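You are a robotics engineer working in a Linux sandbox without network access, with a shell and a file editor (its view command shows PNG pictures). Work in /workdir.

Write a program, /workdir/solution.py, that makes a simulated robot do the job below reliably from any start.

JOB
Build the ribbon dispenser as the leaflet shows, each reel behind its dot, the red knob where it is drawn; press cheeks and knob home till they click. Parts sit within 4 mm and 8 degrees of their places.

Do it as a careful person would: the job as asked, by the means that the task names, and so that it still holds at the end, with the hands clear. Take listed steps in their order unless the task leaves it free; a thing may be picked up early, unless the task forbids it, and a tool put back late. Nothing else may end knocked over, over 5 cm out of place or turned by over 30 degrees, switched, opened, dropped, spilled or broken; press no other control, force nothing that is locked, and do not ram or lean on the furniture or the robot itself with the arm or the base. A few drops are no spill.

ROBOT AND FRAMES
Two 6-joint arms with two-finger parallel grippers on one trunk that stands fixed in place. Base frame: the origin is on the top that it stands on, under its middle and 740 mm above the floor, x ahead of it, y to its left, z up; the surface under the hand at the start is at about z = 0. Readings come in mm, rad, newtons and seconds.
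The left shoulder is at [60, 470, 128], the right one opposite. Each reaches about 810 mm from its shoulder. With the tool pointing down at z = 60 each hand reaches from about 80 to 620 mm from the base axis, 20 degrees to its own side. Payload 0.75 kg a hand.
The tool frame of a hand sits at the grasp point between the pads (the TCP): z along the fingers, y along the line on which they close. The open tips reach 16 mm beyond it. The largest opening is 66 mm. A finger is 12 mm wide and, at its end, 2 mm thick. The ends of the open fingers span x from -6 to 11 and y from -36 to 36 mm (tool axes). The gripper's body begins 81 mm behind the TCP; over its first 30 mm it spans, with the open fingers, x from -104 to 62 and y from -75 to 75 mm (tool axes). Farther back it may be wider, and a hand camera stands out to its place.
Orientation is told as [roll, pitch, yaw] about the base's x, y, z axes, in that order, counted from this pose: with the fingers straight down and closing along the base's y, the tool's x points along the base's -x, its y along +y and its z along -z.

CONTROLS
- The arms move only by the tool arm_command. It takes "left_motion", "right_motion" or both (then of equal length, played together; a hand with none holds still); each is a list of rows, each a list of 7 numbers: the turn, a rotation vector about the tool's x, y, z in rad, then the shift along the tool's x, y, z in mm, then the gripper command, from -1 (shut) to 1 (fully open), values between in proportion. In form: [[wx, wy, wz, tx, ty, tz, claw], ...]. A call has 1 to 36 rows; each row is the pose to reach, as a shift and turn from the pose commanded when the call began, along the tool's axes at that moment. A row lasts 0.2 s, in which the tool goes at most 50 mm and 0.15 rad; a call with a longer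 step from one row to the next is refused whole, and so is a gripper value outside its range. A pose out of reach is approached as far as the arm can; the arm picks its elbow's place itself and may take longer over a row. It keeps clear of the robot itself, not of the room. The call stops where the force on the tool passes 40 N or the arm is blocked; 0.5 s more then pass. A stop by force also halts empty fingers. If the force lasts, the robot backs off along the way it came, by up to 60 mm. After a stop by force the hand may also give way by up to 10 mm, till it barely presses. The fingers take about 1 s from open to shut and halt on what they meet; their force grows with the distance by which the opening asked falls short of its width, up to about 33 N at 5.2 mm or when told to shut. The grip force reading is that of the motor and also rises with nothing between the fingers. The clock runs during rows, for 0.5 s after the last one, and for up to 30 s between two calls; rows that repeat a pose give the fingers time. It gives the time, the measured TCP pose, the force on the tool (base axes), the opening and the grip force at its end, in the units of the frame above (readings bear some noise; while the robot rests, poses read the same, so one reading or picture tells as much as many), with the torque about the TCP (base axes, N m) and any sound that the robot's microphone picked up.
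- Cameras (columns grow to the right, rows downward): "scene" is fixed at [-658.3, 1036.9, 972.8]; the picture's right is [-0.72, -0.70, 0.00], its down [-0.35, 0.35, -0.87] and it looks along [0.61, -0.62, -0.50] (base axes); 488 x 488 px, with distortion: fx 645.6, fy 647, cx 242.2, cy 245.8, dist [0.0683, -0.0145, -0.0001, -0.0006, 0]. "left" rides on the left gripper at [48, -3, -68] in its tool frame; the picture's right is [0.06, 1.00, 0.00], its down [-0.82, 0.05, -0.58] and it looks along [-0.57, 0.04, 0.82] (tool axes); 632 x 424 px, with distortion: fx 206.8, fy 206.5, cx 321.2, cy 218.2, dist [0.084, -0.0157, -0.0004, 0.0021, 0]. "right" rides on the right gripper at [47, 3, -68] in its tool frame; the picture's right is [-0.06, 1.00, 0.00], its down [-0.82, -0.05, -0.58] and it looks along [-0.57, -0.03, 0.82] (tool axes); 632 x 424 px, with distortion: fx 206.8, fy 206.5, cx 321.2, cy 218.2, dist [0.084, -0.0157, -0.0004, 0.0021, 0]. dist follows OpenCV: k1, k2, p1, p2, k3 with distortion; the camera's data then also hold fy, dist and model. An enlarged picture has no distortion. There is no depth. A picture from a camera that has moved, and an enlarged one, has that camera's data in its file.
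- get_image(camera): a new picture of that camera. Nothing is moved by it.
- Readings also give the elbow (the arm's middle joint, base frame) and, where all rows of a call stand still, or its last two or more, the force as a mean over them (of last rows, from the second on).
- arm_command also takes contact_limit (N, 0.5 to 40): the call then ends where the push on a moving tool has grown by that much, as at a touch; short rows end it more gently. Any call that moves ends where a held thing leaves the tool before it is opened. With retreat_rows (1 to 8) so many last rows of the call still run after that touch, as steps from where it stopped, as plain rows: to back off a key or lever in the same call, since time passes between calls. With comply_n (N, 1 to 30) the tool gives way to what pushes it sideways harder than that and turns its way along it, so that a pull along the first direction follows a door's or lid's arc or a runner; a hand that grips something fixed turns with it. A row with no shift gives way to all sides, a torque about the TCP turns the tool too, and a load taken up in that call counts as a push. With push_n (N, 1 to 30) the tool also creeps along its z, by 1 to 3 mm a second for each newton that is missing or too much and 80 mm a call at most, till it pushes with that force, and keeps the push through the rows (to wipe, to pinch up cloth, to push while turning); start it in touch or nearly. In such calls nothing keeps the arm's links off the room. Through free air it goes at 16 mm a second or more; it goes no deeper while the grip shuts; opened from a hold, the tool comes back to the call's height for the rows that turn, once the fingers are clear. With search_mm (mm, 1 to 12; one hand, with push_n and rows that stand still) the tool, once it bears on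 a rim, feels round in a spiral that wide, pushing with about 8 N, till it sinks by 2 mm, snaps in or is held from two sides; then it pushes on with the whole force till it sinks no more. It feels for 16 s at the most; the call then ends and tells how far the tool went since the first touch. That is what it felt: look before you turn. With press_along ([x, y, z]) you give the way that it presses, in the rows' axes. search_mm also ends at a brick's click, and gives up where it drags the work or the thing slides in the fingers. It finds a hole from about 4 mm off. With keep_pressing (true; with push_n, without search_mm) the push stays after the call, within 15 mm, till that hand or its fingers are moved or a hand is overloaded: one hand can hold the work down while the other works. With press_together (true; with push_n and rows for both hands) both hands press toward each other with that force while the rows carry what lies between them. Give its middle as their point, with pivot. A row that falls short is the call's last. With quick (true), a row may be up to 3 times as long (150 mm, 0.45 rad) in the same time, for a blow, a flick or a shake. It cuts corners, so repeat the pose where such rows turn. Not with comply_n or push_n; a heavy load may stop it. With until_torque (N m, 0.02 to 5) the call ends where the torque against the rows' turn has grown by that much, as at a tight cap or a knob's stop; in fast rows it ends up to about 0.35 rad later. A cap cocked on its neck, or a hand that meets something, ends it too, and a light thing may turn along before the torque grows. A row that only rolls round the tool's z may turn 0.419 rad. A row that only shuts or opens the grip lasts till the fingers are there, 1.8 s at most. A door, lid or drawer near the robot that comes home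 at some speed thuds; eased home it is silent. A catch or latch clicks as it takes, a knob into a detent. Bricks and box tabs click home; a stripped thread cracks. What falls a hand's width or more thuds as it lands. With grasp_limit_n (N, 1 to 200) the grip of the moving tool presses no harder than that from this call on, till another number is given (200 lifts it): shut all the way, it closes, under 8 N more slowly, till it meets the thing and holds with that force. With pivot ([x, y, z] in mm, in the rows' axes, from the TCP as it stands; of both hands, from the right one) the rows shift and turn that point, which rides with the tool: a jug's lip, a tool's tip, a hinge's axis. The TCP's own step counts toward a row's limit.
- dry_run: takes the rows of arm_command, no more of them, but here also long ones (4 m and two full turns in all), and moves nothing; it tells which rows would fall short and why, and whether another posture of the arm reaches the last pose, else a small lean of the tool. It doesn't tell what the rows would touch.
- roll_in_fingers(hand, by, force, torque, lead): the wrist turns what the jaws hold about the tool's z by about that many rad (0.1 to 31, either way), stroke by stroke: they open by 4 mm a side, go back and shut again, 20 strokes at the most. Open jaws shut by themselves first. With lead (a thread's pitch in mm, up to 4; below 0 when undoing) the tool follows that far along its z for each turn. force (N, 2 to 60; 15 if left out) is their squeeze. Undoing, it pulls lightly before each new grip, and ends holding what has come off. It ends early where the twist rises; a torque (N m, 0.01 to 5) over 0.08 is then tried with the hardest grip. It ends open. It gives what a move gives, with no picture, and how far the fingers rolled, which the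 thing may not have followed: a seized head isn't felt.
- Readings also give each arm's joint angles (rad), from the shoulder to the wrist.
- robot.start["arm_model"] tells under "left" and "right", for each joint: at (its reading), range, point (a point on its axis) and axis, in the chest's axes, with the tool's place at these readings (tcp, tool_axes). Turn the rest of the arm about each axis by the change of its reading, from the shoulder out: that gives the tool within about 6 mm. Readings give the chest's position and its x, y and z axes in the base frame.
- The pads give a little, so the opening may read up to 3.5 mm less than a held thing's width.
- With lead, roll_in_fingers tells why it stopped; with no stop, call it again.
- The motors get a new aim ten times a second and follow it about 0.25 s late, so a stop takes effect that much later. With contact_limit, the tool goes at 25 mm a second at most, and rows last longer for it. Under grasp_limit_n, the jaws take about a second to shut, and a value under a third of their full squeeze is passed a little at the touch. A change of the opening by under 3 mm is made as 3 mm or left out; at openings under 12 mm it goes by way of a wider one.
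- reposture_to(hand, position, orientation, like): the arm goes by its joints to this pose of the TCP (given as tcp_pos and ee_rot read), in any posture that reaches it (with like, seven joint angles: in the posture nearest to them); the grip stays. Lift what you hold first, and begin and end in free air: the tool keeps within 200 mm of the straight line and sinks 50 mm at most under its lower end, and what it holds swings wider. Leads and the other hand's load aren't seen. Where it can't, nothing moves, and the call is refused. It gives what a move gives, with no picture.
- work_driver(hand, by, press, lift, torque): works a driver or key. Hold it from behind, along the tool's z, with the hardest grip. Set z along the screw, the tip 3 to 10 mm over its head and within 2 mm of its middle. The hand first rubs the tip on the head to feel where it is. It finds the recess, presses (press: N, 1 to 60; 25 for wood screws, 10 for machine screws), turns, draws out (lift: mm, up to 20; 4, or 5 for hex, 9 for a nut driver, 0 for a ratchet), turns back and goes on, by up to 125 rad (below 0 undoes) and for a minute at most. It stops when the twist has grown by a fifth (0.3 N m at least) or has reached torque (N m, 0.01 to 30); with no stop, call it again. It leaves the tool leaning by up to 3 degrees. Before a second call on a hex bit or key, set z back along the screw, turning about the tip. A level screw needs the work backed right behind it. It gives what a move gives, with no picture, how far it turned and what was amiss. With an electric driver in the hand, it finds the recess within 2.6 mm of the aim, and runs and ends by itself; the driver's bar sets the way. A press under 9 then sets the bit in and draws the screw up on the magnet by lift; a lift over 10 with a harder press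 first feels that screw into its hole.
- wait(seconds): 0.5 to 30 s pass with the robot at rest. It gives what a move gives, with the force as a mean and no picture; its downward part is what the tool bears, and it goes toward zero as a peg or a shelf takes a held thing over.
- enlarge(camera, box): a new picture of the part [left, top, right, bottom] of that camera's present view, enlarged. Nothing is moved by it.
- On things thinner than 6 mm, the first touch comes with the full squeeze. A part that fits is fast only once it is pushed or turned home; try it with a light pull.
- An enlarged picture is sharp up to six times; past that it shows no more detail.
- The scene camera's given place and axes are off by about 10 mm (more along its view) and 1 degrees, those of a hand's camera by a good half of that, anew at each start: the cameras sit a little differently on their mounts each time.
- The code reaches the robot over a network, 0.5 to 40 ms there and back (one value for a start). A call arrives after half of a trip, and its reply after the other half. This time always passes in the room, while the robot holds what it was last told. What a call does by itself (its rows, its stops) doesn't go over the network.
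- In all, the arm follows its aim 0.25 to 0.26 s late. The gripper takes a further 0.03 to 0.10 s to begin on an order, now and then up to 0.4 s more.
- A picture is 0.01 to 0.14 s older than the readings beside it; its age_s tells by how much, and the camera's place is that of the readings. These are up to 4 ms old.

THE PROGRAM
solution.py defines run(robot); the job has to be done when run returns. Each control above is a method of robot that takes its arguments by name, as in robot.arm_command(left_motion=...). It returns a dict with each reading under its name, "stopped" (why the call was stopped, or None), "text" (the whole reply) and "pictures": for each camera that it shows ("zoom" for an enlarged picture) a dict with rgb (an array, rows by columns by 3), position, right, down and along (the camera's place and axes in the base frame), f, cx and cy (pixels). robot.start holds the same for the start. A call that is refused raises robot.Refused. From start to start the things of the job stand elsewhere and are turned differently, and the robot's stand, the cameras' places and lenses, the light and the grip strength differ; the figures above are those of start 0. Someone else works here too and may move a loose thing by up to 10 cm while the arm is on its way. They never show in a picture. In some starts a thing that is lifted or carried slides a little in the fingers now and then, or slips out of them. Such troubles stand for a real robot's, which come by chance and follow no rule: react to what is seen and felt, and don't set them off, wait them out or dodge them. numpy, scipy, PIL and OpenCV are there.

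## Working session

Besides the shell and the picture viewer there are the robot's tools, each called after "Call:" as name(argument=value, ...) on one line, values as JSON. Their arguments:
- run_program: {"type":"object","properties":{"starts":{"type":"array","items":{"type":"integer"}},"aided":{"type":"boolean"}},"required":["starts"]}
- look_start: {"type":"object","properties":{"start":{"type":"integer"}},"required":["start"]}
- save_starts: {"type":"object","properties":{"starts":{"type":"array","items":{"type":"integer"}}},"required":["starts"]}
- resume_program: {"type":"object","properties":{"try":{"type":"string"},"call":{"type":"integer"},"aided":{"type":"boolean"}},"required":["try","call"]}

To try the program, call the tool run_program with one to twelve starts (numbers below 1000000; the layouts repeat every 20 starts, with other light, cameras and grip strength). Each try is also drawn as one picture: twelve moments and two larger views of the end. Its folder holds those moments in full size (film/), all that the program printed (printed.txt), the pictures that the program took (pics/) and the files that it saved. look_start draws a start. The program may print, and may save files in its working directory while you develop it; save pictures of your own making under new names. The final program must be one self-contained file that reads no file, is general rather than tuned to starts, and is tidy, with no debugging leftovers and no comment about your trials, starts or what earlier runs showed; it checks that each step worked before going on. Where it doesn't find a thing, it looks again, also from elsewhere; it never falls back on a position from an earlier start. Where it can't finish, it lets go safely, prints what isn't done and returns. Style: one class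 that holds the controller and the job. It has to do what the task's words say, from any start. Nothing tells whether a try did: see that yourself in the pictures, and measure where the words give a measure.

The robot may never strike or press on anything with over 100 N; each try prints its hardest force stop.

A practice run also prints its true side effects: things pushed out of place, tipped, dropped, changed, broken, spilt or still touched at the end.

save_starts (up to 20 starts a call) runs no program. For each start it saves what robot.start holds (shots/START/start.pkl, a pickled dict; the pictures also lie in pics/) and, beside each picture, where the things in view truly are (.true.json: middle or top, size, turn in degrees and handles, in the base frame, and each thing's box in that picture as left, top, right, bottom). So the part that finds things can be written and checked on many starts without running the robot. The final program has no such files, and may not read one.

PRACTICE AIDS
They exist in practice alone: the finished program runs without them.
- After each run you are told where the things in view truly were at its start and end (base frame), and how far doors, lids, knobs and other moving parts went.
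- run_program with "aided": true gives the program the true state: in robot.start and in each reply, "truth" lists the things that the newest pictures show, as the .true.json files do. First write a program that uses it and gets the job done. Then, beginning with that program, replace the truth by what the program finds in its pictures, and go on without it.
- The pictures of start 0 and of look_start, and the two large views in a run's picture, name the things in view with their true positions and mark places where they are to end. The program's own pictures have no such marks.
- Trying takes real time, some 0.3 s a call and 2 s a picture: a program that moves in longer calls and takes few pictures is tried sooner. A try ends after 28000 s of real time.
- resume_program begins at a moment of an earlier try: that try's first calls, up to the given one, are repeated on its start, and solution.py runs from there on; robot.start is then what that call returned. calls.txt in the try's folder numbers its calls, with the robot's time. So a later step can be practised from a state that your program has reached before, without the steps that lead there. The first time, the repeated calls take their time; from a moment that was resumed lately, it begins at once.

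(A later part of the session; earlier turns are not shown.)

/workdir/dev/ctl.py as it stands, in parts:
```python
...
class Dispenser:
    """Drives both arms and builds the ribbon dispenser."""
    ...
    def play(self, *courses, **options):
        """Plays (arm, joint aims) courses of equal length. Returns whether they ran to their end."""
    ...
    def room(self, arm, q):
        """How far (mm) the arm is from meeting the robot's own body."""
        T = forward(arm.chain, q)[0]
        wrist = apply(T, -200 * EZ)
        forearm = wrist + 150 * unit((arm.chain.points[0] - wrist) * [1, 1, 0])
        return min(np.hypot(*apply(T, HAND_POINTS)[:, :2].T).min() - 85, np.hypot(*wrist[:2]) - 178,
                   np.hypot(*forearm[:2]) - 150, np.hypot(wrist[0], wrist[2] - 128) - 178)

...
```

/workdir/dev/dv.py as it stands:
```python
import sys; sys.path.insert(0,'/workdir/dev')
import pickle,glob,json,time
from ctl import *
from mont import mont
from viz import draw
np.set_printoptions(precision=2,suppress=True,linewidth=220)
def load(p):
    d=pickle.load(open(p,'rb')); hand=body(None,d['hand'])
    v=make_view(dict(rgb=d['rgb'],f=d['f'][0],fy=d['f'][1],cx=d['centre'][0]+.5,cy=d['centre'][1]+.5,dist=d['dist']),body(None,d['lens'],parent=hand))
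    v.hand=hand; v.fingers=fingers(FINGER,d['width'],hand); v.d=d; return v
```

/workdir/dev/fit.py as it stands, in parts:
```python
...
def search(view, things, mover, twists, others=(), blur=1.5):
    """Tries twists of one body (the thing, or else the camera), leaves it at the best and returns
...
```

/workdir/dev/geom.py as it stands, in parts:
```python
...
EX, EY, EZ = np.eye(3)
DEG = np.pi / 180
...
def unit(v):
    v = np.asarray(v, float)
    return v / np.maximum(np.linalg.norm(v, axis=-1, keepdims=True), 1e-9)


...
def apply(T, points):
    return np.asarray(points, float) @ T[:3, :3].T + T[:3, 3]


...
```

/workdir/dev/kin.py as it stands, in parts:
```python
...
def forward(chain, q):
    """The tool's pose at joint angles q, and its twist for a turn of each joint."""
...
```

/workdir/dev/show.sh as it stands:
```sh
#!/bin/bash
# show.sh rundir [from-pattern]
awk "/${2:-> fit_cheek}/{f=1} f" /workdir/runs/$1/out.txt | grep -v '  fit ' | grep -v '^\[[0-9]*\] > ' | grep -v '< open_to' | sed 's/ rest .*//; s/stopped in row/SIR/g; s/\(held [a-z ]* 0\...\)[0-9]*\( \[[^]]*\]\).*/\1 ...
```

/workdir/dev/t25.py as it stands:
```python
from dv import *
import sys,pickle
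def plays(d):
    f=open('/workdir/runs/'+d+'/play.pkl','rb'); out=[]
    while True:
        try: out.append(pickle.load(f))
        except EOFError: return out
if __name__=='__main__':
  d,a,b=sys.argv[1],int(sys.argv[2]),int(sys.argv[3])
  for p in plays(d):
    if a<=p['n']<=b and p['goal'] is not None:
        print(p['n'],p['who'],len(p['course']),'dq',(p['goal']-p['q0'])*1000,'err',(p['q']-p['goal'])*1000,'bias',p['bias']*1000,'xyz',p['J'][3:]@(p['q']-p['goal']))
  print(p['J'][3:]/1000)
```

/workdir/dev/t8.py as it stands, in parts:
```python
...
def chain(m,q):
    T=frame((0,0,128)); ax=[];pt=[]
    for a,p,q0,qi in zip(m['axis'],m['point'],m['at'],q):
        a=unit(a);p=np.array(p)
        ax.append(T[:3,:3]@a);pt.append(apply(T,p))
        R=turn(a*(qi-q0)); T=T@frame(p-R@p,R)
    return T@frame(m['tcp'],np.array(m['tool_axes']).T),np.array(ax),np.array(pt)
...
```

```bash
cd /workdir/dev; for s in 2 6 11 12; do echo == $s; grep -B3 -m2 'SETBACK.*stopped on its way' ../runs/021_start$s/out.txt | grep '>>\|> ' | cut -c1-330; done; for s in 10 7; do echo == $s; tail -12 ../runs/021_start$s/out.txt | cut -c1-250; done
```

```text
== 2
== 6
[242]    >> arm_command {} None right hand out of reach, approached as far as the arm can: row 9 (row 9: the arm would meet the robot's body; short by 10.0 mm and 0.035 rad)
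[252]    >> arm_command {} None right hand out of reach, approached as far as the arm can: row 12 (row 12: the arm would meet the robot's body; short by 18.0 mm and 0.0 rad)
== 11
== 12
[39]    >> arm_command {} None left hand out of reach, approached as far as the arm can: row 9 (row 9: the arm would meet the robot's body; short by 5.0 mm and 0.035 rad)
== 10
  File "solution.py", line 921, in play
    self.note(self.robot.arm_command(**motions, **options))
              ~~~~~~~~~~~~~~~~~~~~~~^^^^^^^^^^^^^^^^^^^^^^
  File "solution.py", line 1812, in g
    rep=f(**k)
           ~~~~~~~~~~~~^^
Refused: row 1 steps farther than a row can; nothing moved

== 7
  File "solution.py", line 921, in play
    self.note(self.robot.arm_command(**motions, **options))
              ~~~~~~~~~~~~~~~~~~~~~~^^^^^^^^^^^^^^^^^^^^^^
  File "solution.py", line 1812, in g
    rep=f(**k)
           ~~~~~~~~~~~~^^
Refused: row 1 steps farther than a row can; nothing moved
```

```bash
cd /workdir/dev; ./show.sh 021_start6 'fit_cheek purple' 250 | grep -v 'resight' | head -32; echo; ./show.sh 021_start10 'fit_cheek' 250 | grep -v 'resight\|settle' | grep -B12 -A3 SETBACK | head -30;  echo; ./show.sh 021_start7 'fit_cheek' 250 | head -12
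```

```text
[143] plan purple cheek True 0.13 right 50 (461.9,-55.9,43.8) z[-0.01 0.22 -0.98] yaw -87.0 (242.0,-185.5,45.9) z[-0. 0.2 -0.98] yaw -89.9
[148] < settle right 0.67 [ 0.08 -0.22 0.02 0.47 0.25 0.34]
[150] < settle right 0.49 [-0.27 0.1 0.19 0.23 0.06 0.22]
[153] held purple cheek 0.87 [ 0.11 1.12 -0.3 1.49 -0.19 -0.27]
[155] < sight_base right True (238.2,-85.5,-0.5) z[-0. 0. 1.] yaw -89.8
[156] held purple cheek 0.94 [ 0.21 -0.08 0.22 -0.03 -0. -0.15]
[158] held purple cheek 0.93 [ 0.02 0.1 0.1 0.08 0.04 -0.03]
[159] < sight_base right True (238.0,-85.2,0.2) z[ 0. -0. 1.] yaw -89.9
[165] < settle right 0.21 [-0.01 -0.05 -0.11 0.16 -0.03 0.04]
[166] >> arm_command {'push_n': 10, 'press_along': [0.24543406067230542, -0.009381609934522335, 0.9693678905642272], 'search_mm': 3} None the right tool went since the first touch: [0.3, 0.6, -1.1]
[167] held purple cheek 0.92 [ 0.32 8.62 0. 3.95 -0.12 -2.71]
[168] < sight_base right True (238.0,-85.1,-0.0) z[-0. -0. 1.] yaw -89.9
[168] entered False [ 0.57 -7.42 -0.17 0.34 2.63 12.84] [-1.9 4.1 6.6]
[170] held purple cheek 0.91 [ 0.11 0.3 -0.14 0.13 -0.1 -0.07]
[171] < sight_base right True (238.1,-85.2,-0.1) z[-0. -0. 1.] yaw -89.8
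[174] held purple cheek 0.92 [ 0.09 -0.31 -0.02 -0.21 -0.06 0.09]
[175] < sight_base right True (238.1,-85.3,-0.1) z[-0. -0. 1.] yaw -89.8
[180] < settle right 0.95 [-0.09 -0.09 -0.43 0.67 -0.13 -0.46]
[181] >> arm_command {'push_n': 10, 'press_along': [0.38799429726242046, -0.01332426795084658, 0.9215654557194594], 'search_mm': 3} None the right tool went since the first touch: [1.0, 0.0, -0.8]
[182] held purple cheek 0.8 [-0.03 7.1 0.28 2.31 0.12 -2.82]
[183] < sight_base right True (238.2,-85.3,-0.3) z[-0. -0. 1.] yaw -89.9
[183] entered False [-0.77 -6.34 -1.64 0.23 3.56 13.8 ] [-4.4 -2.4 9.4]
[185] held purple cheek 0.97 [-0. 2.8 -0.27 1.41 -0.11 -0.62]
[186] < sight_base right True (238.0,-85.1,0.3) z[-0. -0. 1.] yaw -89.7
[189] held purple cheek 0.95 [-0.07 0.72 -0.07 0.12 0.03 0.01]
[190] < sight_base right True (237.9,-85.0,0.3) z[-0. -0.01 1. ] yaw -89.7
[192] < settle right 0.94 [ 0.18 0.02 0.04 -0.42 0.48 -0.66]
[193] >> arm_command {'push_n': 10, 'press_along': [0.5600596274090939, -0.004952380171074605, 0.8284374977492436], 'search_mm': 4} SIR 3 (right hand): it sank and bears again, or is held from two sides; the commanded pose is now the measured one the
[194] held purple cheek 0.68 [ 0.41 1.43 -0.13 0.2 -0.32 -4. ]
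[195] < sight_base right True (237.7,-85.0,0.5) z[-0. -0.01 1. ] yaw -89.7
[195] entered True [ 1.18 -0.98 -0.58 -6.48 0.39 7.52] [-0.9 -0.4 -1.7]
[197] held purple cheek 0.66 [ 0.32 1.49 0.62 2.6 0.5 -2.27]


[68] plan pink cheek True 1.38 right 50 (471.9,10.4,37.9) z[ 0.02 0.42 -0.91] yaw -92.4 (246.3,15.3,46.0) z[-0. 0.42 -0.91] yaw -90.2
[71] !! resight right pink cheek the pink cheek is not where it was
[71] !! take pink cheek the pink cheek is not where it was
[71] !! fetch pink cheek the pink cheek is not where it was
[71] !! fit_cheek pink cheek the pink cheek is not where it was
[71] SETBACK the pink cheek is not where it was
[75] < sight_base right True (242.4,-87.9,0.2) z[0.01 0. 1. ] yaw -90.0
[75] STATE ['pink cheek']
[81] plan pink cheek True 0.57 left 50 (466.6,12.3,38.3) z[-0.04 -0.41 -0.91] yaw 87.5 (246.3,13.1,46.0) z[-0.01 -0.42 -0.91] yaw 90.1
[83] < resight left pink cheek (465.7,12.6,7.7) z[0. 0. 1.] yaw -93.2
[87] < settle left 0.81 [-0.17 0.07 0.22 -0.09 -0.58 -0.46]
[88] < resight left pink cheek (465.9,12.9,7.9) z[-0.01 0. 1. ] yaw -93.1
```

```bash
cd /workdir/dev; for s in 10 7; do echo == $s; grep -v '  fit \|> ' ../runs/021_start$s/out.txt | grep -B9 -A22 Traceback | grep -v '~\|\^' | cut -c1-260 | sed 's/  */ /g'; grep '>>' ../runs/021_start$s/out.txt | tail -3 | cut -c1-420; done; for s in 2 11; do grep -A14 -m1 'SETBACK.*not seen on' ../runs/021_start$s/out.txt >/dev/null; grep '>>' ../runs/021_start$s/out.txt | grep -v push_n | tail -4 | cut -c1-250; done
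```

```text
== 10
[124] STATE ['pink cheek']
[127] < sight_base left True (244.4,-88.0,0.3) z[0. 0. 1.] yaw -90.5 rest 4 misfit 0.9 off [ 0.15 -0.21 -0.01 1.41 0.42 -4.06]
[128] seat pink cheek 0.91 0.91 [0.56 0.1 0.02 0.86 0.14 0.77]
[135] < settle left 2.64 [-0.55 -0.2 0.17 0.38 -0.74 2.42]
[137] thumb left 5 [ 0.2 -0.38 -0.04 -0.03 0.43 5.51] [-0.4 0.7 -0.1]
[138] thumb left 10 [-0.12 0.06 0.14 -0.71 -0.26 1.82] [-0.4 -0.4 2.4]
[139] thumb left 15 [-0.05 -0.11 -0.03 -0.21 -0.25 1.52] [-0.5 -0.9 8.3]
[140] thumb left 20 [-0.17 0.05 0.02 -0.7 -0.16 1.23] [-0.8 0.5 12.6]
[141] thumb left 25 [-0.06 0.06 0.03 -0.41 -0.05 0.32] [ 0.2 -0.9 18.1]
[142] Traceback (most recent call last):
 File "solution.py", line 1889, in run
 try: j.build()
 File "solution.py", line 1789, in build
 self.next_step()
 File "solution.py", line 1879, in _next
 return _ns(self)
 File "solution.py", line 1774, in next_step
 self.press_cheek(part) if part.placed else self.fit_cheek(part)
 File "solution.py", line 1625, in press_cheek
 self.move(arm, self.base @ shifted(home, 15 * EZ))
 File "solution.py", line 964, in move
 return self.follow(arm, path[1:], **options)
 File "solution.py", line 943, in follow
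 return self.play((arm, course + [course[-1]] * rest + [path[-1] + arm.bias]), **options)
 File "solution.py", line 1863, in _pl
 r=_play(self,*courses,**k)
[45]    >> arm_command {} stopped in row 31 (right hand): the held thing left the tool; the commanded pose is now the measured one stopped in row 31 (right hand): the held thing left the tool; the commanded pose is now the measured one
[118]    >> arm_command {'push_n': 10, 'press_along': [0.4349904851230292, -0.016122615958982102, 0.9002906970012913], 'search_mm': 3} stopped in row 3 (left hand): it sank and bears again, or is held from two sides; the commanded pose is now the measured one the left tool went since the first touch: [-2.3, 1.9, -11.4] | stopped in row 3 (left hand): it sank and bears again, or is held from two sides; the commanded p
[141]    >> arm_command {} None heard: snap
== 7
[117] < sight_base left True (241.6,-87.0,0.1) z[0. 0. 1.] yaw -89.9 rest 4 misfit 0.8 off [ 1.41 0.89 -0.77 -3.51 -1. -0.99]
[118] seat pink cheek 0.93 0.93 [ 0.29 -0.5 0.09 0.89 0.05 0.62]
[125] < settle left 0.91 [-0.03 0.11 -0.01 0.27 -0.6 0.62]
[127] thumb left 5 [ 0.05 -0.26 -0.04 0.8 0.48 3.85] [ 0.1 -0.8 0.7]
[128] thumb left 10 [-0.25 0.13 0.02 -0.56 -0.76 1.58] [-0.8 0.8 4.2]
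[129] thumb left 15 [-0.13 0.13 -0.1 -0.14 -1.78 1.29] [0. 1. 8.1]
[130] thumb left 20 [-0.25 0.13 -0.1 -0.16 -2.08 1.16] [-0.4 0.9 13.3]
[131] thumb left 25 [-0.13 0.01 -0.11 0.16 -1.89 0.99] [-0.2 -0.6 19. ]
[132] thumb left 30 [-0.02 0.13 -0.1 0.37 -0.38 0.22] [ 1.8 -1.9 23.4]
[133] Traceback (most recent call last):
 File "solution.py", line 1889, in run
 try: j.build()
 File "solution.py", line 1789, in build
 self.next_step()
 File "solution.py", line 1879, in _next
 return _ns(self)
 File "solution.py", line 1774, in next_step
 self.press_cheek(part) if part.placed else self.fit_cheek(part)
 File "solution.py", line 1625, in press_cheek
 self.move(arm, self.base @ shifted(home, 15 * EZ))
 File "solution.py", line 964, in move
 return self.follow(arm, path[1:], **options)
 File "solution.py", line 943, in follow
 return self.play((arm, course + [course[-1]] * rest + [path[-1] + arm.bias]), **options)
 File "solution.py", line 1863, in _pl
 r=_play(self,*courses,**k)
[108]    >> arm_command {'push_n': 10, 'press_along': [0.45129686312973927, 0.07878697341351638, 0.8888890561535759], 'search_mm': 3} stopped in row 3 (left hand): it sank and bears again, or is held from two sides; the commanded pose is now the measured one the left tool went since the first touch: [-2.2, 3.1, -11.9] | stopped in row 3 (left hand): it sank and bears again, or is held from two sides; the commanded po
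[132]    >> arm_command {} None heard: snap
[350]    >> arm_command {} None right hand out of reach, approached as far as the arm can: row 11 (row 11: the arm would meet the robot's body; short by 9.0 mm and 0.0 rad)
[369]    >> arm_command {} None right hand out of reach, approached as far as the arm can: row 11 (row 11: the arm would meet the robot's body; short by 8.0 mm and 0.0 rad)
[387]    >> arm_command {} None right hand out of reach, approached as far as the arm can: row 11 (row 11: the arm would meet the robot's body; short by 6.0 mm and 0.0 rad)
[405]    >> arm_command {} None right hand out of reach, approached as far as the arm can: row 11 (row 11: the arm would meet the robot's body; short by 5.0 mm and 0.0 rad)
[304]    >> arm_command {} None left hand out of reach, approached as far as the arm can: row 10 (row 10: the arm would meet the robot's body; short by 19.0 mm and 0.0 rad)
[330]    >> arm_command {} None left hand out of reach, approached as far as the arm can: row 10 (row 10: the arm would meet the robot's body; short by 18.0 mm and 0.0 rad)
[351]    >> arm_command {} None left hand out of reach, approached as far as the arm can: row 10 (row 10: the arm would meet the robot's body; short by 18.0 mm and 0.0 rad)
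[377]    >> arm_command {} None left hand out of reach, approached as far as the arm can: row 10 (row 10: the arm would meet the robot's body; short by 19.0 mm and 0.0 rad)
```

```bash
cd /workdir/dev; cat > t26.py <<'E'
from t25 import *
import re
def state(d):
    import pickle,glob
    class U(pickle.Unpickler):
        def persistent_load(s,n): return globals()[n]
    return U(open(sorted(glob.glob('/workdir/runs/'+d+'/state*.pk'))[-1],'rb')).load()
if __name__=='__main__':
 for d in ['021_start2','021_start6','021_start11','021_start12']:
    S=state(d); J=Dispenser.__new__(Dispenser); J.__dict__.update(S)
    P=plays('' +d); seen=0
    for m in re.finditer(r'^\[(\d+)\].*(left|right) hand out of reach.*?row (\d+)',open('/workdir/runs/'+d+'/out.txt').read(),re.M):
        n,name,row=int(m[1]),m[2],int(m[3]); arm=[a for a in J.arms if a.name==name][0]
        p=[p for p in P if p['n']==n][0]; seen+=1
        if seen>2: break
        print(d,n,name,row,len(p['course']),p['who'])
        for r in (row-2,row-1,row,len(p['course'])-1):
            q=p['course'][min(r,len(p['course'])-1)]; T=forward(arm.chain,q)[0]
            print('   ',r,q,'tcp',T[:3,3].round(),'z',T[:3,2],'x',T[:3,0],'wrist',apply(T,-200*EZ).round(),round(J.room(arm,q)))
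E
python3 t26.py | sed 's/  */ /g'
```

```text
021_start2 350 right 11 21 travel
 9 [ 1.3 -0.47 2.02 -0.19 1.58 1.28] tcp [ 155. -268. 234.] z [ 0.19 -0.03 -0.98] x [-0.98 -0.02 -0.19] wrist [ 117. -262. 431.] 109
 10 [ 1.36 -0.43 1.98 -0.2 1.58 1.34] tcp [ 146. -253. 236.] z [ 0.2 -0.03 -0.98] x [-0.98 -0.02 -0.2 ] wrist [ 107. -247. 432.] 91
 11 [ 1.42 -0.39 1.94 -0.21 1.59 1.4 ] tcp [ 138. -238. 238.] z [ 0.21 -0.03 -0.98] x [-0.98 -0.02 -0.21] wrist [ 97. -233. 434.] 74
 20 [ 1.58 -0.24 1.79 -0.25 1.6 1.56] tcp [ 109. -185. 246.] z [ 0.25 -0.01 -0.97] x [-0.97 -0.02 -0.25] wrist [ 58. -183. 439.] 14
021_start2 369 right 11 21 travel
 9 [ 1.3 -0.47 2.02 -0.19 1.58 1.28] tcp [ 155. -267. 233.] z [ 0.19 -0.04 -0.98] x [-0.98 -0.02 -0.19] wrist [ 118. -260. 430.] 108
 10 [ 1.36 -0.43 1.98 -0.2 1.58 1.34] tcp [ 147. -252. 236.] z [ 0.2 -0.04 -0.98] x [-0.98 -0.02 -0.2 ] wrist [ 107. -245. 432.] 90
 11 [ 1.42 -0.39 1.94 -0.21 1.59 1.4 ] tcp [ 139. -238. 238.] z [ 0.21 -0.03 -0.98] x [-0.98 -0.02 -0.21] wrist [ 97. -231. 433.] 73
 20 [ 1.58 -0.24 1.79 -0.25 1.6 1.56] tcp [ 109. -185. 246.] z [ 0.25 -0.01 -0.97] x [-0.97 -0.02 -0.25] wrist [ 58. -183. 439.] 14
021_start6 242 right 9 18 travel
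 7 [ 1.33 -0.19 1.76 -0.12 1.44 1.12] tcp [ 161. -158. 238.] z [ 0.15 0.1 -0.98] x [-0.96 -0.21 -0.17] wrist [ 131. -178. 435.] 44
 8 [ 1.37 -0.21 1.77 -0.15 1.46 1.2 ] tcp [ 151. -163. 240.] z [ 0.17 0.08 -0.98] x [-0.97 -0.17 -0.18] wrist [ 118. -179. 437.] 37
 9 [ 1.42 -0.22 1.77 -0.17 1.49 1.28] tcp [ 142. -167. 243.] z [ 0.18 0.07 -0.98] x [-0.97 -0.13 -0.19] wrist [ 105. -181. 439.] 31
 17 [ 1.55 -0.24 1.78 -0.24 1.57 1.52] tcp [ 114. -180. 249.] z [ 0.24 0.02 -0.97] x [-0.97 -0.02 -0.24] wrist [ 66. -184. 443.] 18
021_start6 252 right 12 21 travel
 10 [ 1.34 -0.44 1.98 -0.18 1.55 1.31] tcp [ 150. -248. 237.] z [ 0.19 0.01 -0.98] x [-0.98 -0.02 -0.19] wrist [ 112. -250. 434.] 95
 11 [ 1.39 -0.4 1.94 -0.19 1.55 1.37] tcp [ 142. -234. 240.] z [ 0.2 0.01 -0.98] x [-0.98 -0.02 -0.2 ] wrist [ 102. -235. 436.] 78
 12 [ 1.44 -0.36 1.9 -0.21 1.56 1.41] tcp [ 135. -220. 242.] z [ 0.21 0.01 -0.98] x [-0.98 -0.02 -0.21] wrist [ 93. -222. 438.] 63
 20 [ 1.55 -0.24 1.78 -0.24 1.57 1.52] tcp [ 114. -180. 249.] z [ 0.24 0.02 -0.97] x [-0.97 -0.02 -0.24] wrist [ 66. -184. 443.] 18
021_start11 304 left 10 20 travel
 8 [ 1.34 0.01 1.5 -0.31 1.49 1.27] tcp [210. 106. 259.] z [ 0.33 -0.06 -0.94] x [-0.94 0.05 -0.34] wrist [143. 119. 447.] 8
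 9 [ 1.38 -0.04 1.56 -0.32 1.49 1.32] tcp [193. 117. 259.] z [ 0.33 -0.07 -0.94] x [-0.94 0.05 -0.34] wrist [127. 130. 447.] 4
 10 [ 1.4 -0.08 1.61 -0.32 1.49 1.34] tcp [182. 127. 258.] z [ 0.33 -0.07 -0.94] x [-0.94 0.05 -0.33] wrist [116. 141. 446.] 4
 19 [ 1.61 -0.23 1.76 -0.33 1.53 1.54] tcp [113. 164. 256.] z [ 0.32 -0.08 -0.94] x [-0.94 0.05 -0.33] wrist [ 49. 180. 445.] 8
021_start11 330 left 10 20 travel
 8 [ 1.34 0.01 1.5 -0.31 1.49 1.28] tcp [210. 105. 258.] z [ 0.33 -0.06 -0.94] x [-0.94 0.05 -0.34] wrist [143. 118. 446.] 7
 9 [ 1.37 -0.04 1.56 -0.32 1.49 1.31] tcp [194. 116. 258.] z [ 0.33 -0.07 -0.94] x [-0.94 0.05 -0.34] wrist [128. 129. 446.] 3
 10 [ 1.4 -0.08 1.6 -0.32 1.49 1.34] tcp [183. 126. 258.] z [ 0.33 -0.07 -0.94] x [-0.94 0.05 -0.33] wrist [117. 140. 446.] 4
 19 [ 1.61 -0.23 1.76 -0.33 1.53 1.54] tcp [113. 163. 256.] z [ 0.32 -0.08 -0.94] x [-0.94 0.05 -0.33] wrist [ 49. 180. 445.] 9
021_start12 39 left 9 24 travel
 7 [ 1.34 -0.25 2.14 -0.16 0.71 0.37] tcp [167. 111. 171.] z [ 0.22 -0.49 -0.85] x [-0.42 0.73 -0.53] wrist [122. 208. 340.] 47
 8 [ 1.37 -0.24 2.12 -0.2 0.74 0.44] tcp [162. 111. 173.] z [ 0.24 -0.47 -0.85] x [-0.45 0.73 -0.52] wrist [115. 204. 343.] 42
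 9 [ 1.39 -0.24 2.1 -0.24 0.77 0.52] tcp [158. 110. 175.] z [ 0.25 -0.45 -0.86] x [-0.47 0.72 -0.51] wrist [108. 200. 346.] 37
 23 [ 1.65 -0.19 2.02 -0.59 1.02 1.2 ] tcp [124. 107. 192.] z [ 0.44 -0.36 -0.82] x [-0.63 0.52 -0.57] wrist [ 36. 180. 356.] 2
```

```bash
cd /workdir/dev; cat > t27.py <<'E'
from t26 import *
import glob
S=state('021_start2'); J=Dispenser.__new__(Dispenser); J.__dict__.update(S)
rows=[]
for d in sorted(glob.glob('/workdir/runs/0[12]*/play.pkl')):
    try: P=plays(d.split('/')[-2])
    except Exception as e: continue
    for p in P:
        arm=[a for a in J.arms if a.name==p['arm']][0]
        T=forward(arm.chain,p['q'])[0]; rows.append(np.r_[p['q'],apply(T,-200*EZ),T[:3,3]])
R=np.array(rows); R=R[np.argsort(-R[:,0])]
last=None;k=0
for r in R:
    if last is None or np.abs(r[:3]-last[:3]).max()>.08:
        print(r.round(2)); last=r; k+=1
        if k>14: break
print(J.left.chain.limits.T, J.left.chain.points)
E
python3 t27.py | sed 's/  */ /g'
```

```text
[ 1.35 0.29 1.85 -0.63 0.94 1.76 147.77 84.29 236.94 247.2 77.38 63.54]
[ 1.34 0.02 1.51 -0.31 1.49 1.27 143.9 114.55 439.38 209.21 106.08 250.53]
[ 1.34 -0.03 1.43 -0.1 1.51 0.79 139.77 134.08 482.43 170.26 92.26 289.24]
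[ 1.34 -0.43 1.99 -0.18 1.55 1.31 113.04 -247.84 428.77 149.94 -250.35 232.22]
[ 1.34 -0.26 2.15 -0.19 0.7 0.38 121.36 212.15 338.25 168.97 115.87 169.54]
[ 1.34 0.29 1.84 -0.59 0.97 1.72 151.97 83.33 239.31 246.3 82.27 62.95]
[ 1.34 -0.44 2.02 -0.19 1.57 1.32 112.4 -250.74 423.09 149.8 -261.2 226.9 ]
[ 1.34 0.29 1.84 -0.58 0.97 1.71 152.03 83.53 239.5 245.8 82.27 62.85]
[ 1.34 -0.02 1.44 -0.1 1.5 0.78 141.58 128.07 473.19 170.76 90.46 278.94]
[ 1.34 -0.43 1.99 -0.18 1.55 1.31 113.13 -248.17 428.6 149.84 -250.85 232.02]
[ 1.34 0. 1.45 -0.1 1.49 0.77 143.08 122.1 464.69 172.16 88.16 269.74]
[ 1.34 -0.44 2. -0.18 1.55 1.31 112.95 -249.65 428.22 149.64 -251.25 231.62]
[ 1.34 0.03 1.51 -0.31 1.49 1.27 145.71 111.85 436.99 210.51 104.28 247.93]
[ 1.34 0.29 1.84 -0.59 0.96 1.71 152.55 83.18 240.66 247.1 80.17 64.45]
[ 1.34 -0.44 2. -0.18 1.55 1.31 112.95 -249.85 427.92 149.64 -251.45 231.32]
[[-2.97 -1.74 0.45 -2.97 -1.75 -2.97]
 [ 2.97 1.14 3.03 2.97 1.85 2.97]] [[ 59.91 469.82 79.9 ]
 [ 59.91 469.82 127.9 ]
 [152.06 351.26 394.4 ]
 [273.52 194.81 422.1 ]
 [334.25 116.63 436. ]
 [332.85 118.43 331.2 ]]
```

```bash
cd /workdir/runs; for d in 019_start10 020_* 021_*; do grep 'push_n' $d/out.txt | while read -r l; do n=$(echo "$l" | sed 's/^\[\([0-9]*\)\].*/\1/'); t=$(awk -v n=$n '$1==n-1{a=$2} $1==n{print $2-a}' $d/calls.txt); e=$(grep "^\[[0-9]*\] entered" $d/out.txt | awk -v n=$n -F'[][]' '$2>n{print $3,$4; exit}'); echo "$d $n ${t}s $(echo "$l" | grep -o "press_along': \[[-0-9.]\{5\}" | cut -c16-) $(echo "$l" | grep -o '\(left\|right\) tool went[^]]*\]' | sed 's/tool went since the first touch//') $(echo "$l" | grep -o 'snap' | head -1) $e" | sed 's/  */ /g'; done; done; grep -n -i 'tilt\|corner' ../dev/e[1-8].py ../dev/job_v1.py | head
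```

```text
019_start10 98 10.2s 0.434 left : [-2.7, 3.1, -11.5] entered True 1. 0.06 -0.02 1.54 -0.26 2.32
019_start10 144 17.5s 0.241 right : [0.3, -1.7, -1.7] entered False 2.02 -11.29 -0.07 -0.41 2.96 13.23
019_start10 169 17.4s 0.459 right : [-0.3, -1.5, -2.1] 
019_start10 185 17.4s 0.608 right : [-0.4, -0.2, -1.3] 
019_start10 199 17.4s 0.744 right : [-1.6, -0.1, -3.4] 
020_start10 94 17.6s 0.439 left : [0.3, -0.6, -1.4] entered False -0.13 5.02 1.43 0.41 3.16 13.05
020_start10 108 2.9s 0.570 left : [1.5, -1.7, -10.9] entered True -0.05 0.87 -0.22 0.74 0.34 2.27
020_start10 154 12s 0.241 right : [-1.7, -0.2, -12.6] snap entered True 0.56 -2.46 -0.24 -0.93 -0.03 0.8 
020_start13 101 10.5s 0.036 left : [-1.4, 2.7, -12.4] snap entered True 0.7 -0.51 -0.36 0.09 0.09 0.68
021_start10 118 9.9s 0.434 left : [-2.3, 1.9, -11.4] entered True 0.82 -1.07 0.16 1.46 -0.26 2.49
021_start11 91 17.5s 0.033 left : [-0.1, 0.1, -0.6] entered False 0.73 -0.7 0.84 3.85 1.3 12.11
021_start11 107 17.7s 0.039 left : [-0.3, 0.5, -0.7] entered False 0.64 0.48 2.25 3.11 2.11 12.25
021_start11 123 17.5s 0.071 left : [2.3, -0.1, -1.0] entered False 0.73 0.18 4.17 4.28 4.42 12.49
021_start11 136 11.1s 0.084 left : [-1.9, 2.8, -11.0] entered True 1.15 -0.62 0.43 0.37 -0.17 1.47
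021_start11 179 11.2s 0.452 left : [-2.9, 3.9, -12.2] entered True 0.24 -0.47 -0.16 1.2 0.17 2. 
021_start12 98 10.6s 0.058 left : [-1.2, 1.6, -11.3] entered True 0.72 -0.5 -0.8 0.78 -0.12 1.64
021_start12 149 11.1s 0.464 left : [0.7, 3.2, -12.7] entered True 0.25 -0.79 -0.71 1.36 -0.08 2.09
021_start13 89 10.5s 0.040 left : [-0.3, 2.0, -11.6] entered True 0.2 0.04 -0.57 0.85 0.24 1.6 
021_start13 140 12.1s 0.440 left : [0.4, 3.2, -12.2] entered True -0.93 2.52 -0.03 1.2 -0.17 2.1 
021_start2 98 17.7s -0.01 left : [-0.8, 1.0, -0.3] entered False 0.51 -0.41 -0.43 3.34 2. 12.04
021_start2 114 9.9s 0.056 left : [-1.3, 1.7, -10.8] entered True 1.3 -1.22 -0.19 0.6 0.19 1.57
021_start2 158 18.1s 0.402 left : [0.1, -0.2, -1.0] entered False -0.02 2.74 1.4 5.01 3.45 13.05
021_start2 174 18.1s 0.476 left : [0.0, 0.4, -0.9] entered False 0.1 1.33 -0.06 5.28 3.4 13.08
021_start2 189 18.3s 0.543 left : [-2.5, 5.3, -2.8] entered False 3.26 -1.37 -2.68 2.99 2.32 11.94
021_start2 202 12s 0.471 left : [-2.8, 4.1, -11.5] entered True 1.37 -0.87 -0.8 1.58 0.03 2.04
021_start6 99 17.7s 0.468 left : [-0.5, -0.1, -2.7] entered False 0.51 12.76 0.31 0.15 4.45 13.04
021_start6 115 9.5s 0.703 left : [-3.2, 2.3, -11.9] entered True 0.96 -1.29 0.32 1.63 -0.03 2.49
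021_start6 166 17.6s 0.245 right : [0.3, 0.6, -1.1] entered False 0.57 -7.42 -0.17 0.34 2.63 12.84
021_start6 181 17.3s 0.387 right : [1.0, 0.0, -0.8] entered False -0.77 -6.34 -1.64 0.23 3.56 13.8 
021_start6 193 14.2s 0.560 right : [-1.2, 5.2, -8.5] entered True 1.18 -0.98 -0.58 -6.48 0.39 7.52
021_start6 204 15.1s 0.748 right : [-2.8, 7.3, -9.5] entered True 0.31 21.29 -0.2 -29.79 1.58 2.71
021_start7 108 10.2s 0.451 left : [-2.2, 3.1, -11.9] entered True 0.72 1.6 0.17 0.98 -0.05 2.23
021_start9 108 10.9s 0.223 left : [-2.7, 2.3, -11.5] entered True 0.95 0.68 0.41 0.55 -0.22 2.11
021_start9 160 17.5s -0.18 right : [1.5, 0.3, -1.1] entered False 0.62 -1.81 0.85 -1.44 4.34 12.88
021_start9 176 17.5s -0.23 right : [1.4, -0.1, -0.9] entered False 0.41 -1.57 0.57 -2.54 4. 12.77
021_start9 189 13.6s -0.27 right : [-2.6, -1.1, -9.6] entered True -0.48 -3.4 -0.17 0.81 0.58 5.14
../dev/e7.py:3:    def tilted(sides, inward, dip, tilts):
../dev/e7.py:4:        corner = seat[:3, 3] + np.r_[sides * (5, 25), 0]
../dev/e7.py:5:        place = corner + np.r_[sides * (0.4 - np.array(inward)), DECK - SLOT_FLOOR - dip]
../dev/e7.py:6:        axes = turn(EY * sides[0] * tilts[0] * DEG) @ turn(EX * -sides[1] * tilts[1] * DEG)
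../dev/e7.py:7:        return frame(place, axes) @ frame(-corner) @ seat
../dev/e7.py:10:                key=lambda s: j.strain(arm, j.holding(arm, tilted(s, *above))) + 1 + j.holding(arm, tilted(s, *above))[2, 2])
../dev/e7.py:11:    H=lambda *a: j.holding(arm,tilted(sides,*a))
../dev/e7.py:12:    j.bring(arm,tilted(sides,*above)); j.base_touched(); h0=arm.held.T.copy(); b0=j.base.copy(); F=[]
../dev/e7.py:13:    def st(*a): F.append((np.round(tw(tilted(sides,*a),j.held_at(arm))[3:]*np.r_[sides,1],1).tolist(),round(arm.force[2])))
../dev/e8.py:9:          for tilt,tdir in ((0,0),(25,0),(25,90),(25,-90),(25,180)):
```

```bash
cd /workdir/dev; cat > t28.py <<'E'
from t26 import *
for d in ['021_start2','021_start11','021_start9','021_start6','021_start13']:
    S=state(d); J=Dispenser.__new__(Dispenser); J.__dict__.update(S); txt=open('/workdir/runs/'+d+'/out.txt').read()
    for p in plays(d):
        if 'push_n' in p['k']:
            arm=[a for a in J.arms if a.name==p['arm']][0]
            w=np.array(eval(re.search(r'^\[%d\].*?first touch: (\[.*?\])'%p['n'],txt,re.M)[1]))
            T0,J0=forward(arm.true,p['q0']); T1=forward(arm.true,p['q'])[0]
            dr=T1[:3,3]-T0[:3,3]-w
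            out=unit((T0[:3,3]-arm.true.points[0])*[1,1,0]); sd=np.cross(EZ,out); B=np.array([out,sd,EZ])
            print(d[4:],p['n'],p['arm'][0],bool(p['stopped']),'drift',B@dr,'aim-q',B@J0[3:]@(p['course'][0]-p['q0']),'rot',B@J0[:3]@(p['course'][0]-p['q0'])/DEG,'dq',((p['q']-p['q0'])*1000).round())
print(B@J0[3:]/1000)
E
python3 t28.py | sed 's/  */ /g'
```

```text
start2 98 l False drift [ 2.72 -0.27 -2.9 ] aim-q [ 0.29 -1.12 0.57] rot [-0.34 0.04 0.08] dq [ -0. -9. 28. 4. -49. -13.]
start2 114 l True drift [-0.17 0.02 0.07] aim-q [ 3.52 0.71 10.79] rot [-0. -1.17 0.15] dq [ 3. -4. 49. -4. -69. 0.]
start2 158 l False drift [ 4.42 0.87 -1.67] aim-q [ 4.18 -1.12 19.49] rot [ 0. -2.13 -0.15] dq [ -2. -14. 51. 15. -85. -4.]
start2 174 l False drift [ 4.7 0.83 -1.41] aim-q [ 5.32 2.7 20.41] rot [ 0.01 -2.22 0.15] dq [ -5. -8. 40. 34. -77. -44.]
start2 189 l False drift [ 5.36 0.91 -1.24] aim-q [ 5.5 1.88 20.67] rot [ 0.11 -2.41 0.19] dq [ -3. -25. 87. 70. -121. -131.]
start2 202 l True drift [ 3.13 0.47 -1.74] aim-q [ 4.55 -0.88 20.21] rot [-0.03 -2.11 0.03] dq [ 5. -14. 85. 14. -111. -39.]
start11 91 l False drift [ 3.51 0.11 -2.56] aim-q [ 2.19 -2.73 2.25] rot [-0.67 -0.49 0.13] dq [ 2. -2. 16. -4. -43. 17.]
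start11 107 l False drift [ 3.66 0.2 -1.05] aim-q [ 4.16 -0.32 10.2 ] rot [-0.15 -1.49 -0.09] dq [ 2. -4. 13. -6. -36. 38.]
start11 123 l False drift [ 2.72 -0.09 -2.29] aim-q [3.53 0.42 8.67] rot [ 0.1 -1.19 -0.04] dq [ -0. 6. 4. -10. -28. 70.]
start11 136 l True drift [ 1.97 0.33 -1.56] aim-q [ 3.06 -0.38 9.51] rot [ 0.01 -1.38 0.15] dq [ 3. 4. 43. -6. -72. 12.]
start11 179 l True drift [ 4.16 1.58 -2.01] aim-q [ 4.41 -1.2 15.69] rot [ 0.11 -1.63 -0.01] dq [ 0. -1. 61. 16. -89. -22.]
start9 108 l True drift [ 4.01 -0.24 -1.28] aim-q [ 1.67 -0.56 0.79] rot [-0.2 -0.17 -0.01] dq [ 8. 10. 37. -4. -75. -4.]
start9 160 r False drift [ 3.43 -0.36 -1.57] aim-q [2.45 1.56 2.27] rot [ 0.37 -0.45 -0.24] dq [ -5. 8. 2. 9. -29. -14.]
start9 176 r False drift [ 4.64 -0.37 -0.41] aim-q [ 4.77 -1.16 7.5 ] rot [ 0.07 -1.36 -0.25] dq [ -6. 9. -2. 14. -25. -30.]
start9 189 r True drift [ 2.79 -0.16 -0.6 ] aim-q [ 3.16 -1.17 5.67] rot [ 0.04 -0.96 -0.22] dq [ 8. 24. 11. 3. -36. 2.]
start6 99 l False drift [ 6.58 0.84 -0.49] aim-q [ 2.23 -1.36 3.39] rot [-0.41 -0.78 0.16] dq [ -4. 9. 14. 49. -60. -49.]
start6 115 l True drift [ 2.46 -0.25 -0. ] aim-q [ 3.29 1.07 11.26] rot [ 0.17 -1.36 0.15] dq [ 2. 22. 50. 322. -33. -335.]
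start6 166 r False drift [ 2.95 -0.23 -2.12] aim-q [1.36 0.86 1.43] rot [ 0.47 -0.43 -0.04] dq [ -5. 8. 8. 21. -33. -24.]
start6 181 r False drift [ 3.33 -0.59 -1.19] aim-q [ 3.83 -0.14 5.2 ] rot [ 0.07 -1.01 0.36] dq [ -8. 13. -2. 27. -16. -10.]
start6 193 r True drift [ 2.63 0.13 -0.79] aim-q [ 3.89 -1.64 6.49] rot [-0.15 -0.98 -0.19] dq [ 29. 34. 5. 54. -60. -37.]
start6 204 r True drift [ 3.37 -1.59 -2.34] aim-q [ 3.29 -1.73 5.68] rot [-0.36 -1.16 -0.38] dq [ 38. 54. 7. 147. -34. -135.]
start13 89 l True drift [ 2.97 0.1 -1.65] aim-q [ 1.75 -2.11 1.49] rot [-0.47 -0.3 -0.02] dq [ -4. 14. 27. 6. -55. -13.]
start13 140 l True drift [ 5.32 -0.33 0.12] aim-q [ 5.07 -1.2 19.53] rot [ 0.01 -2.31 0.04] dq [ -7. 13. 23. 29. -48. -26.]
[[-0. -0.07 -0.24 0.01 -0.18 -0. ]
 [-0.63 0. -0.01 -0.16 -0.03 -0. ]
 [-0.01 -0.63 -0.37 0.03 -0.08 -0. ]]
```

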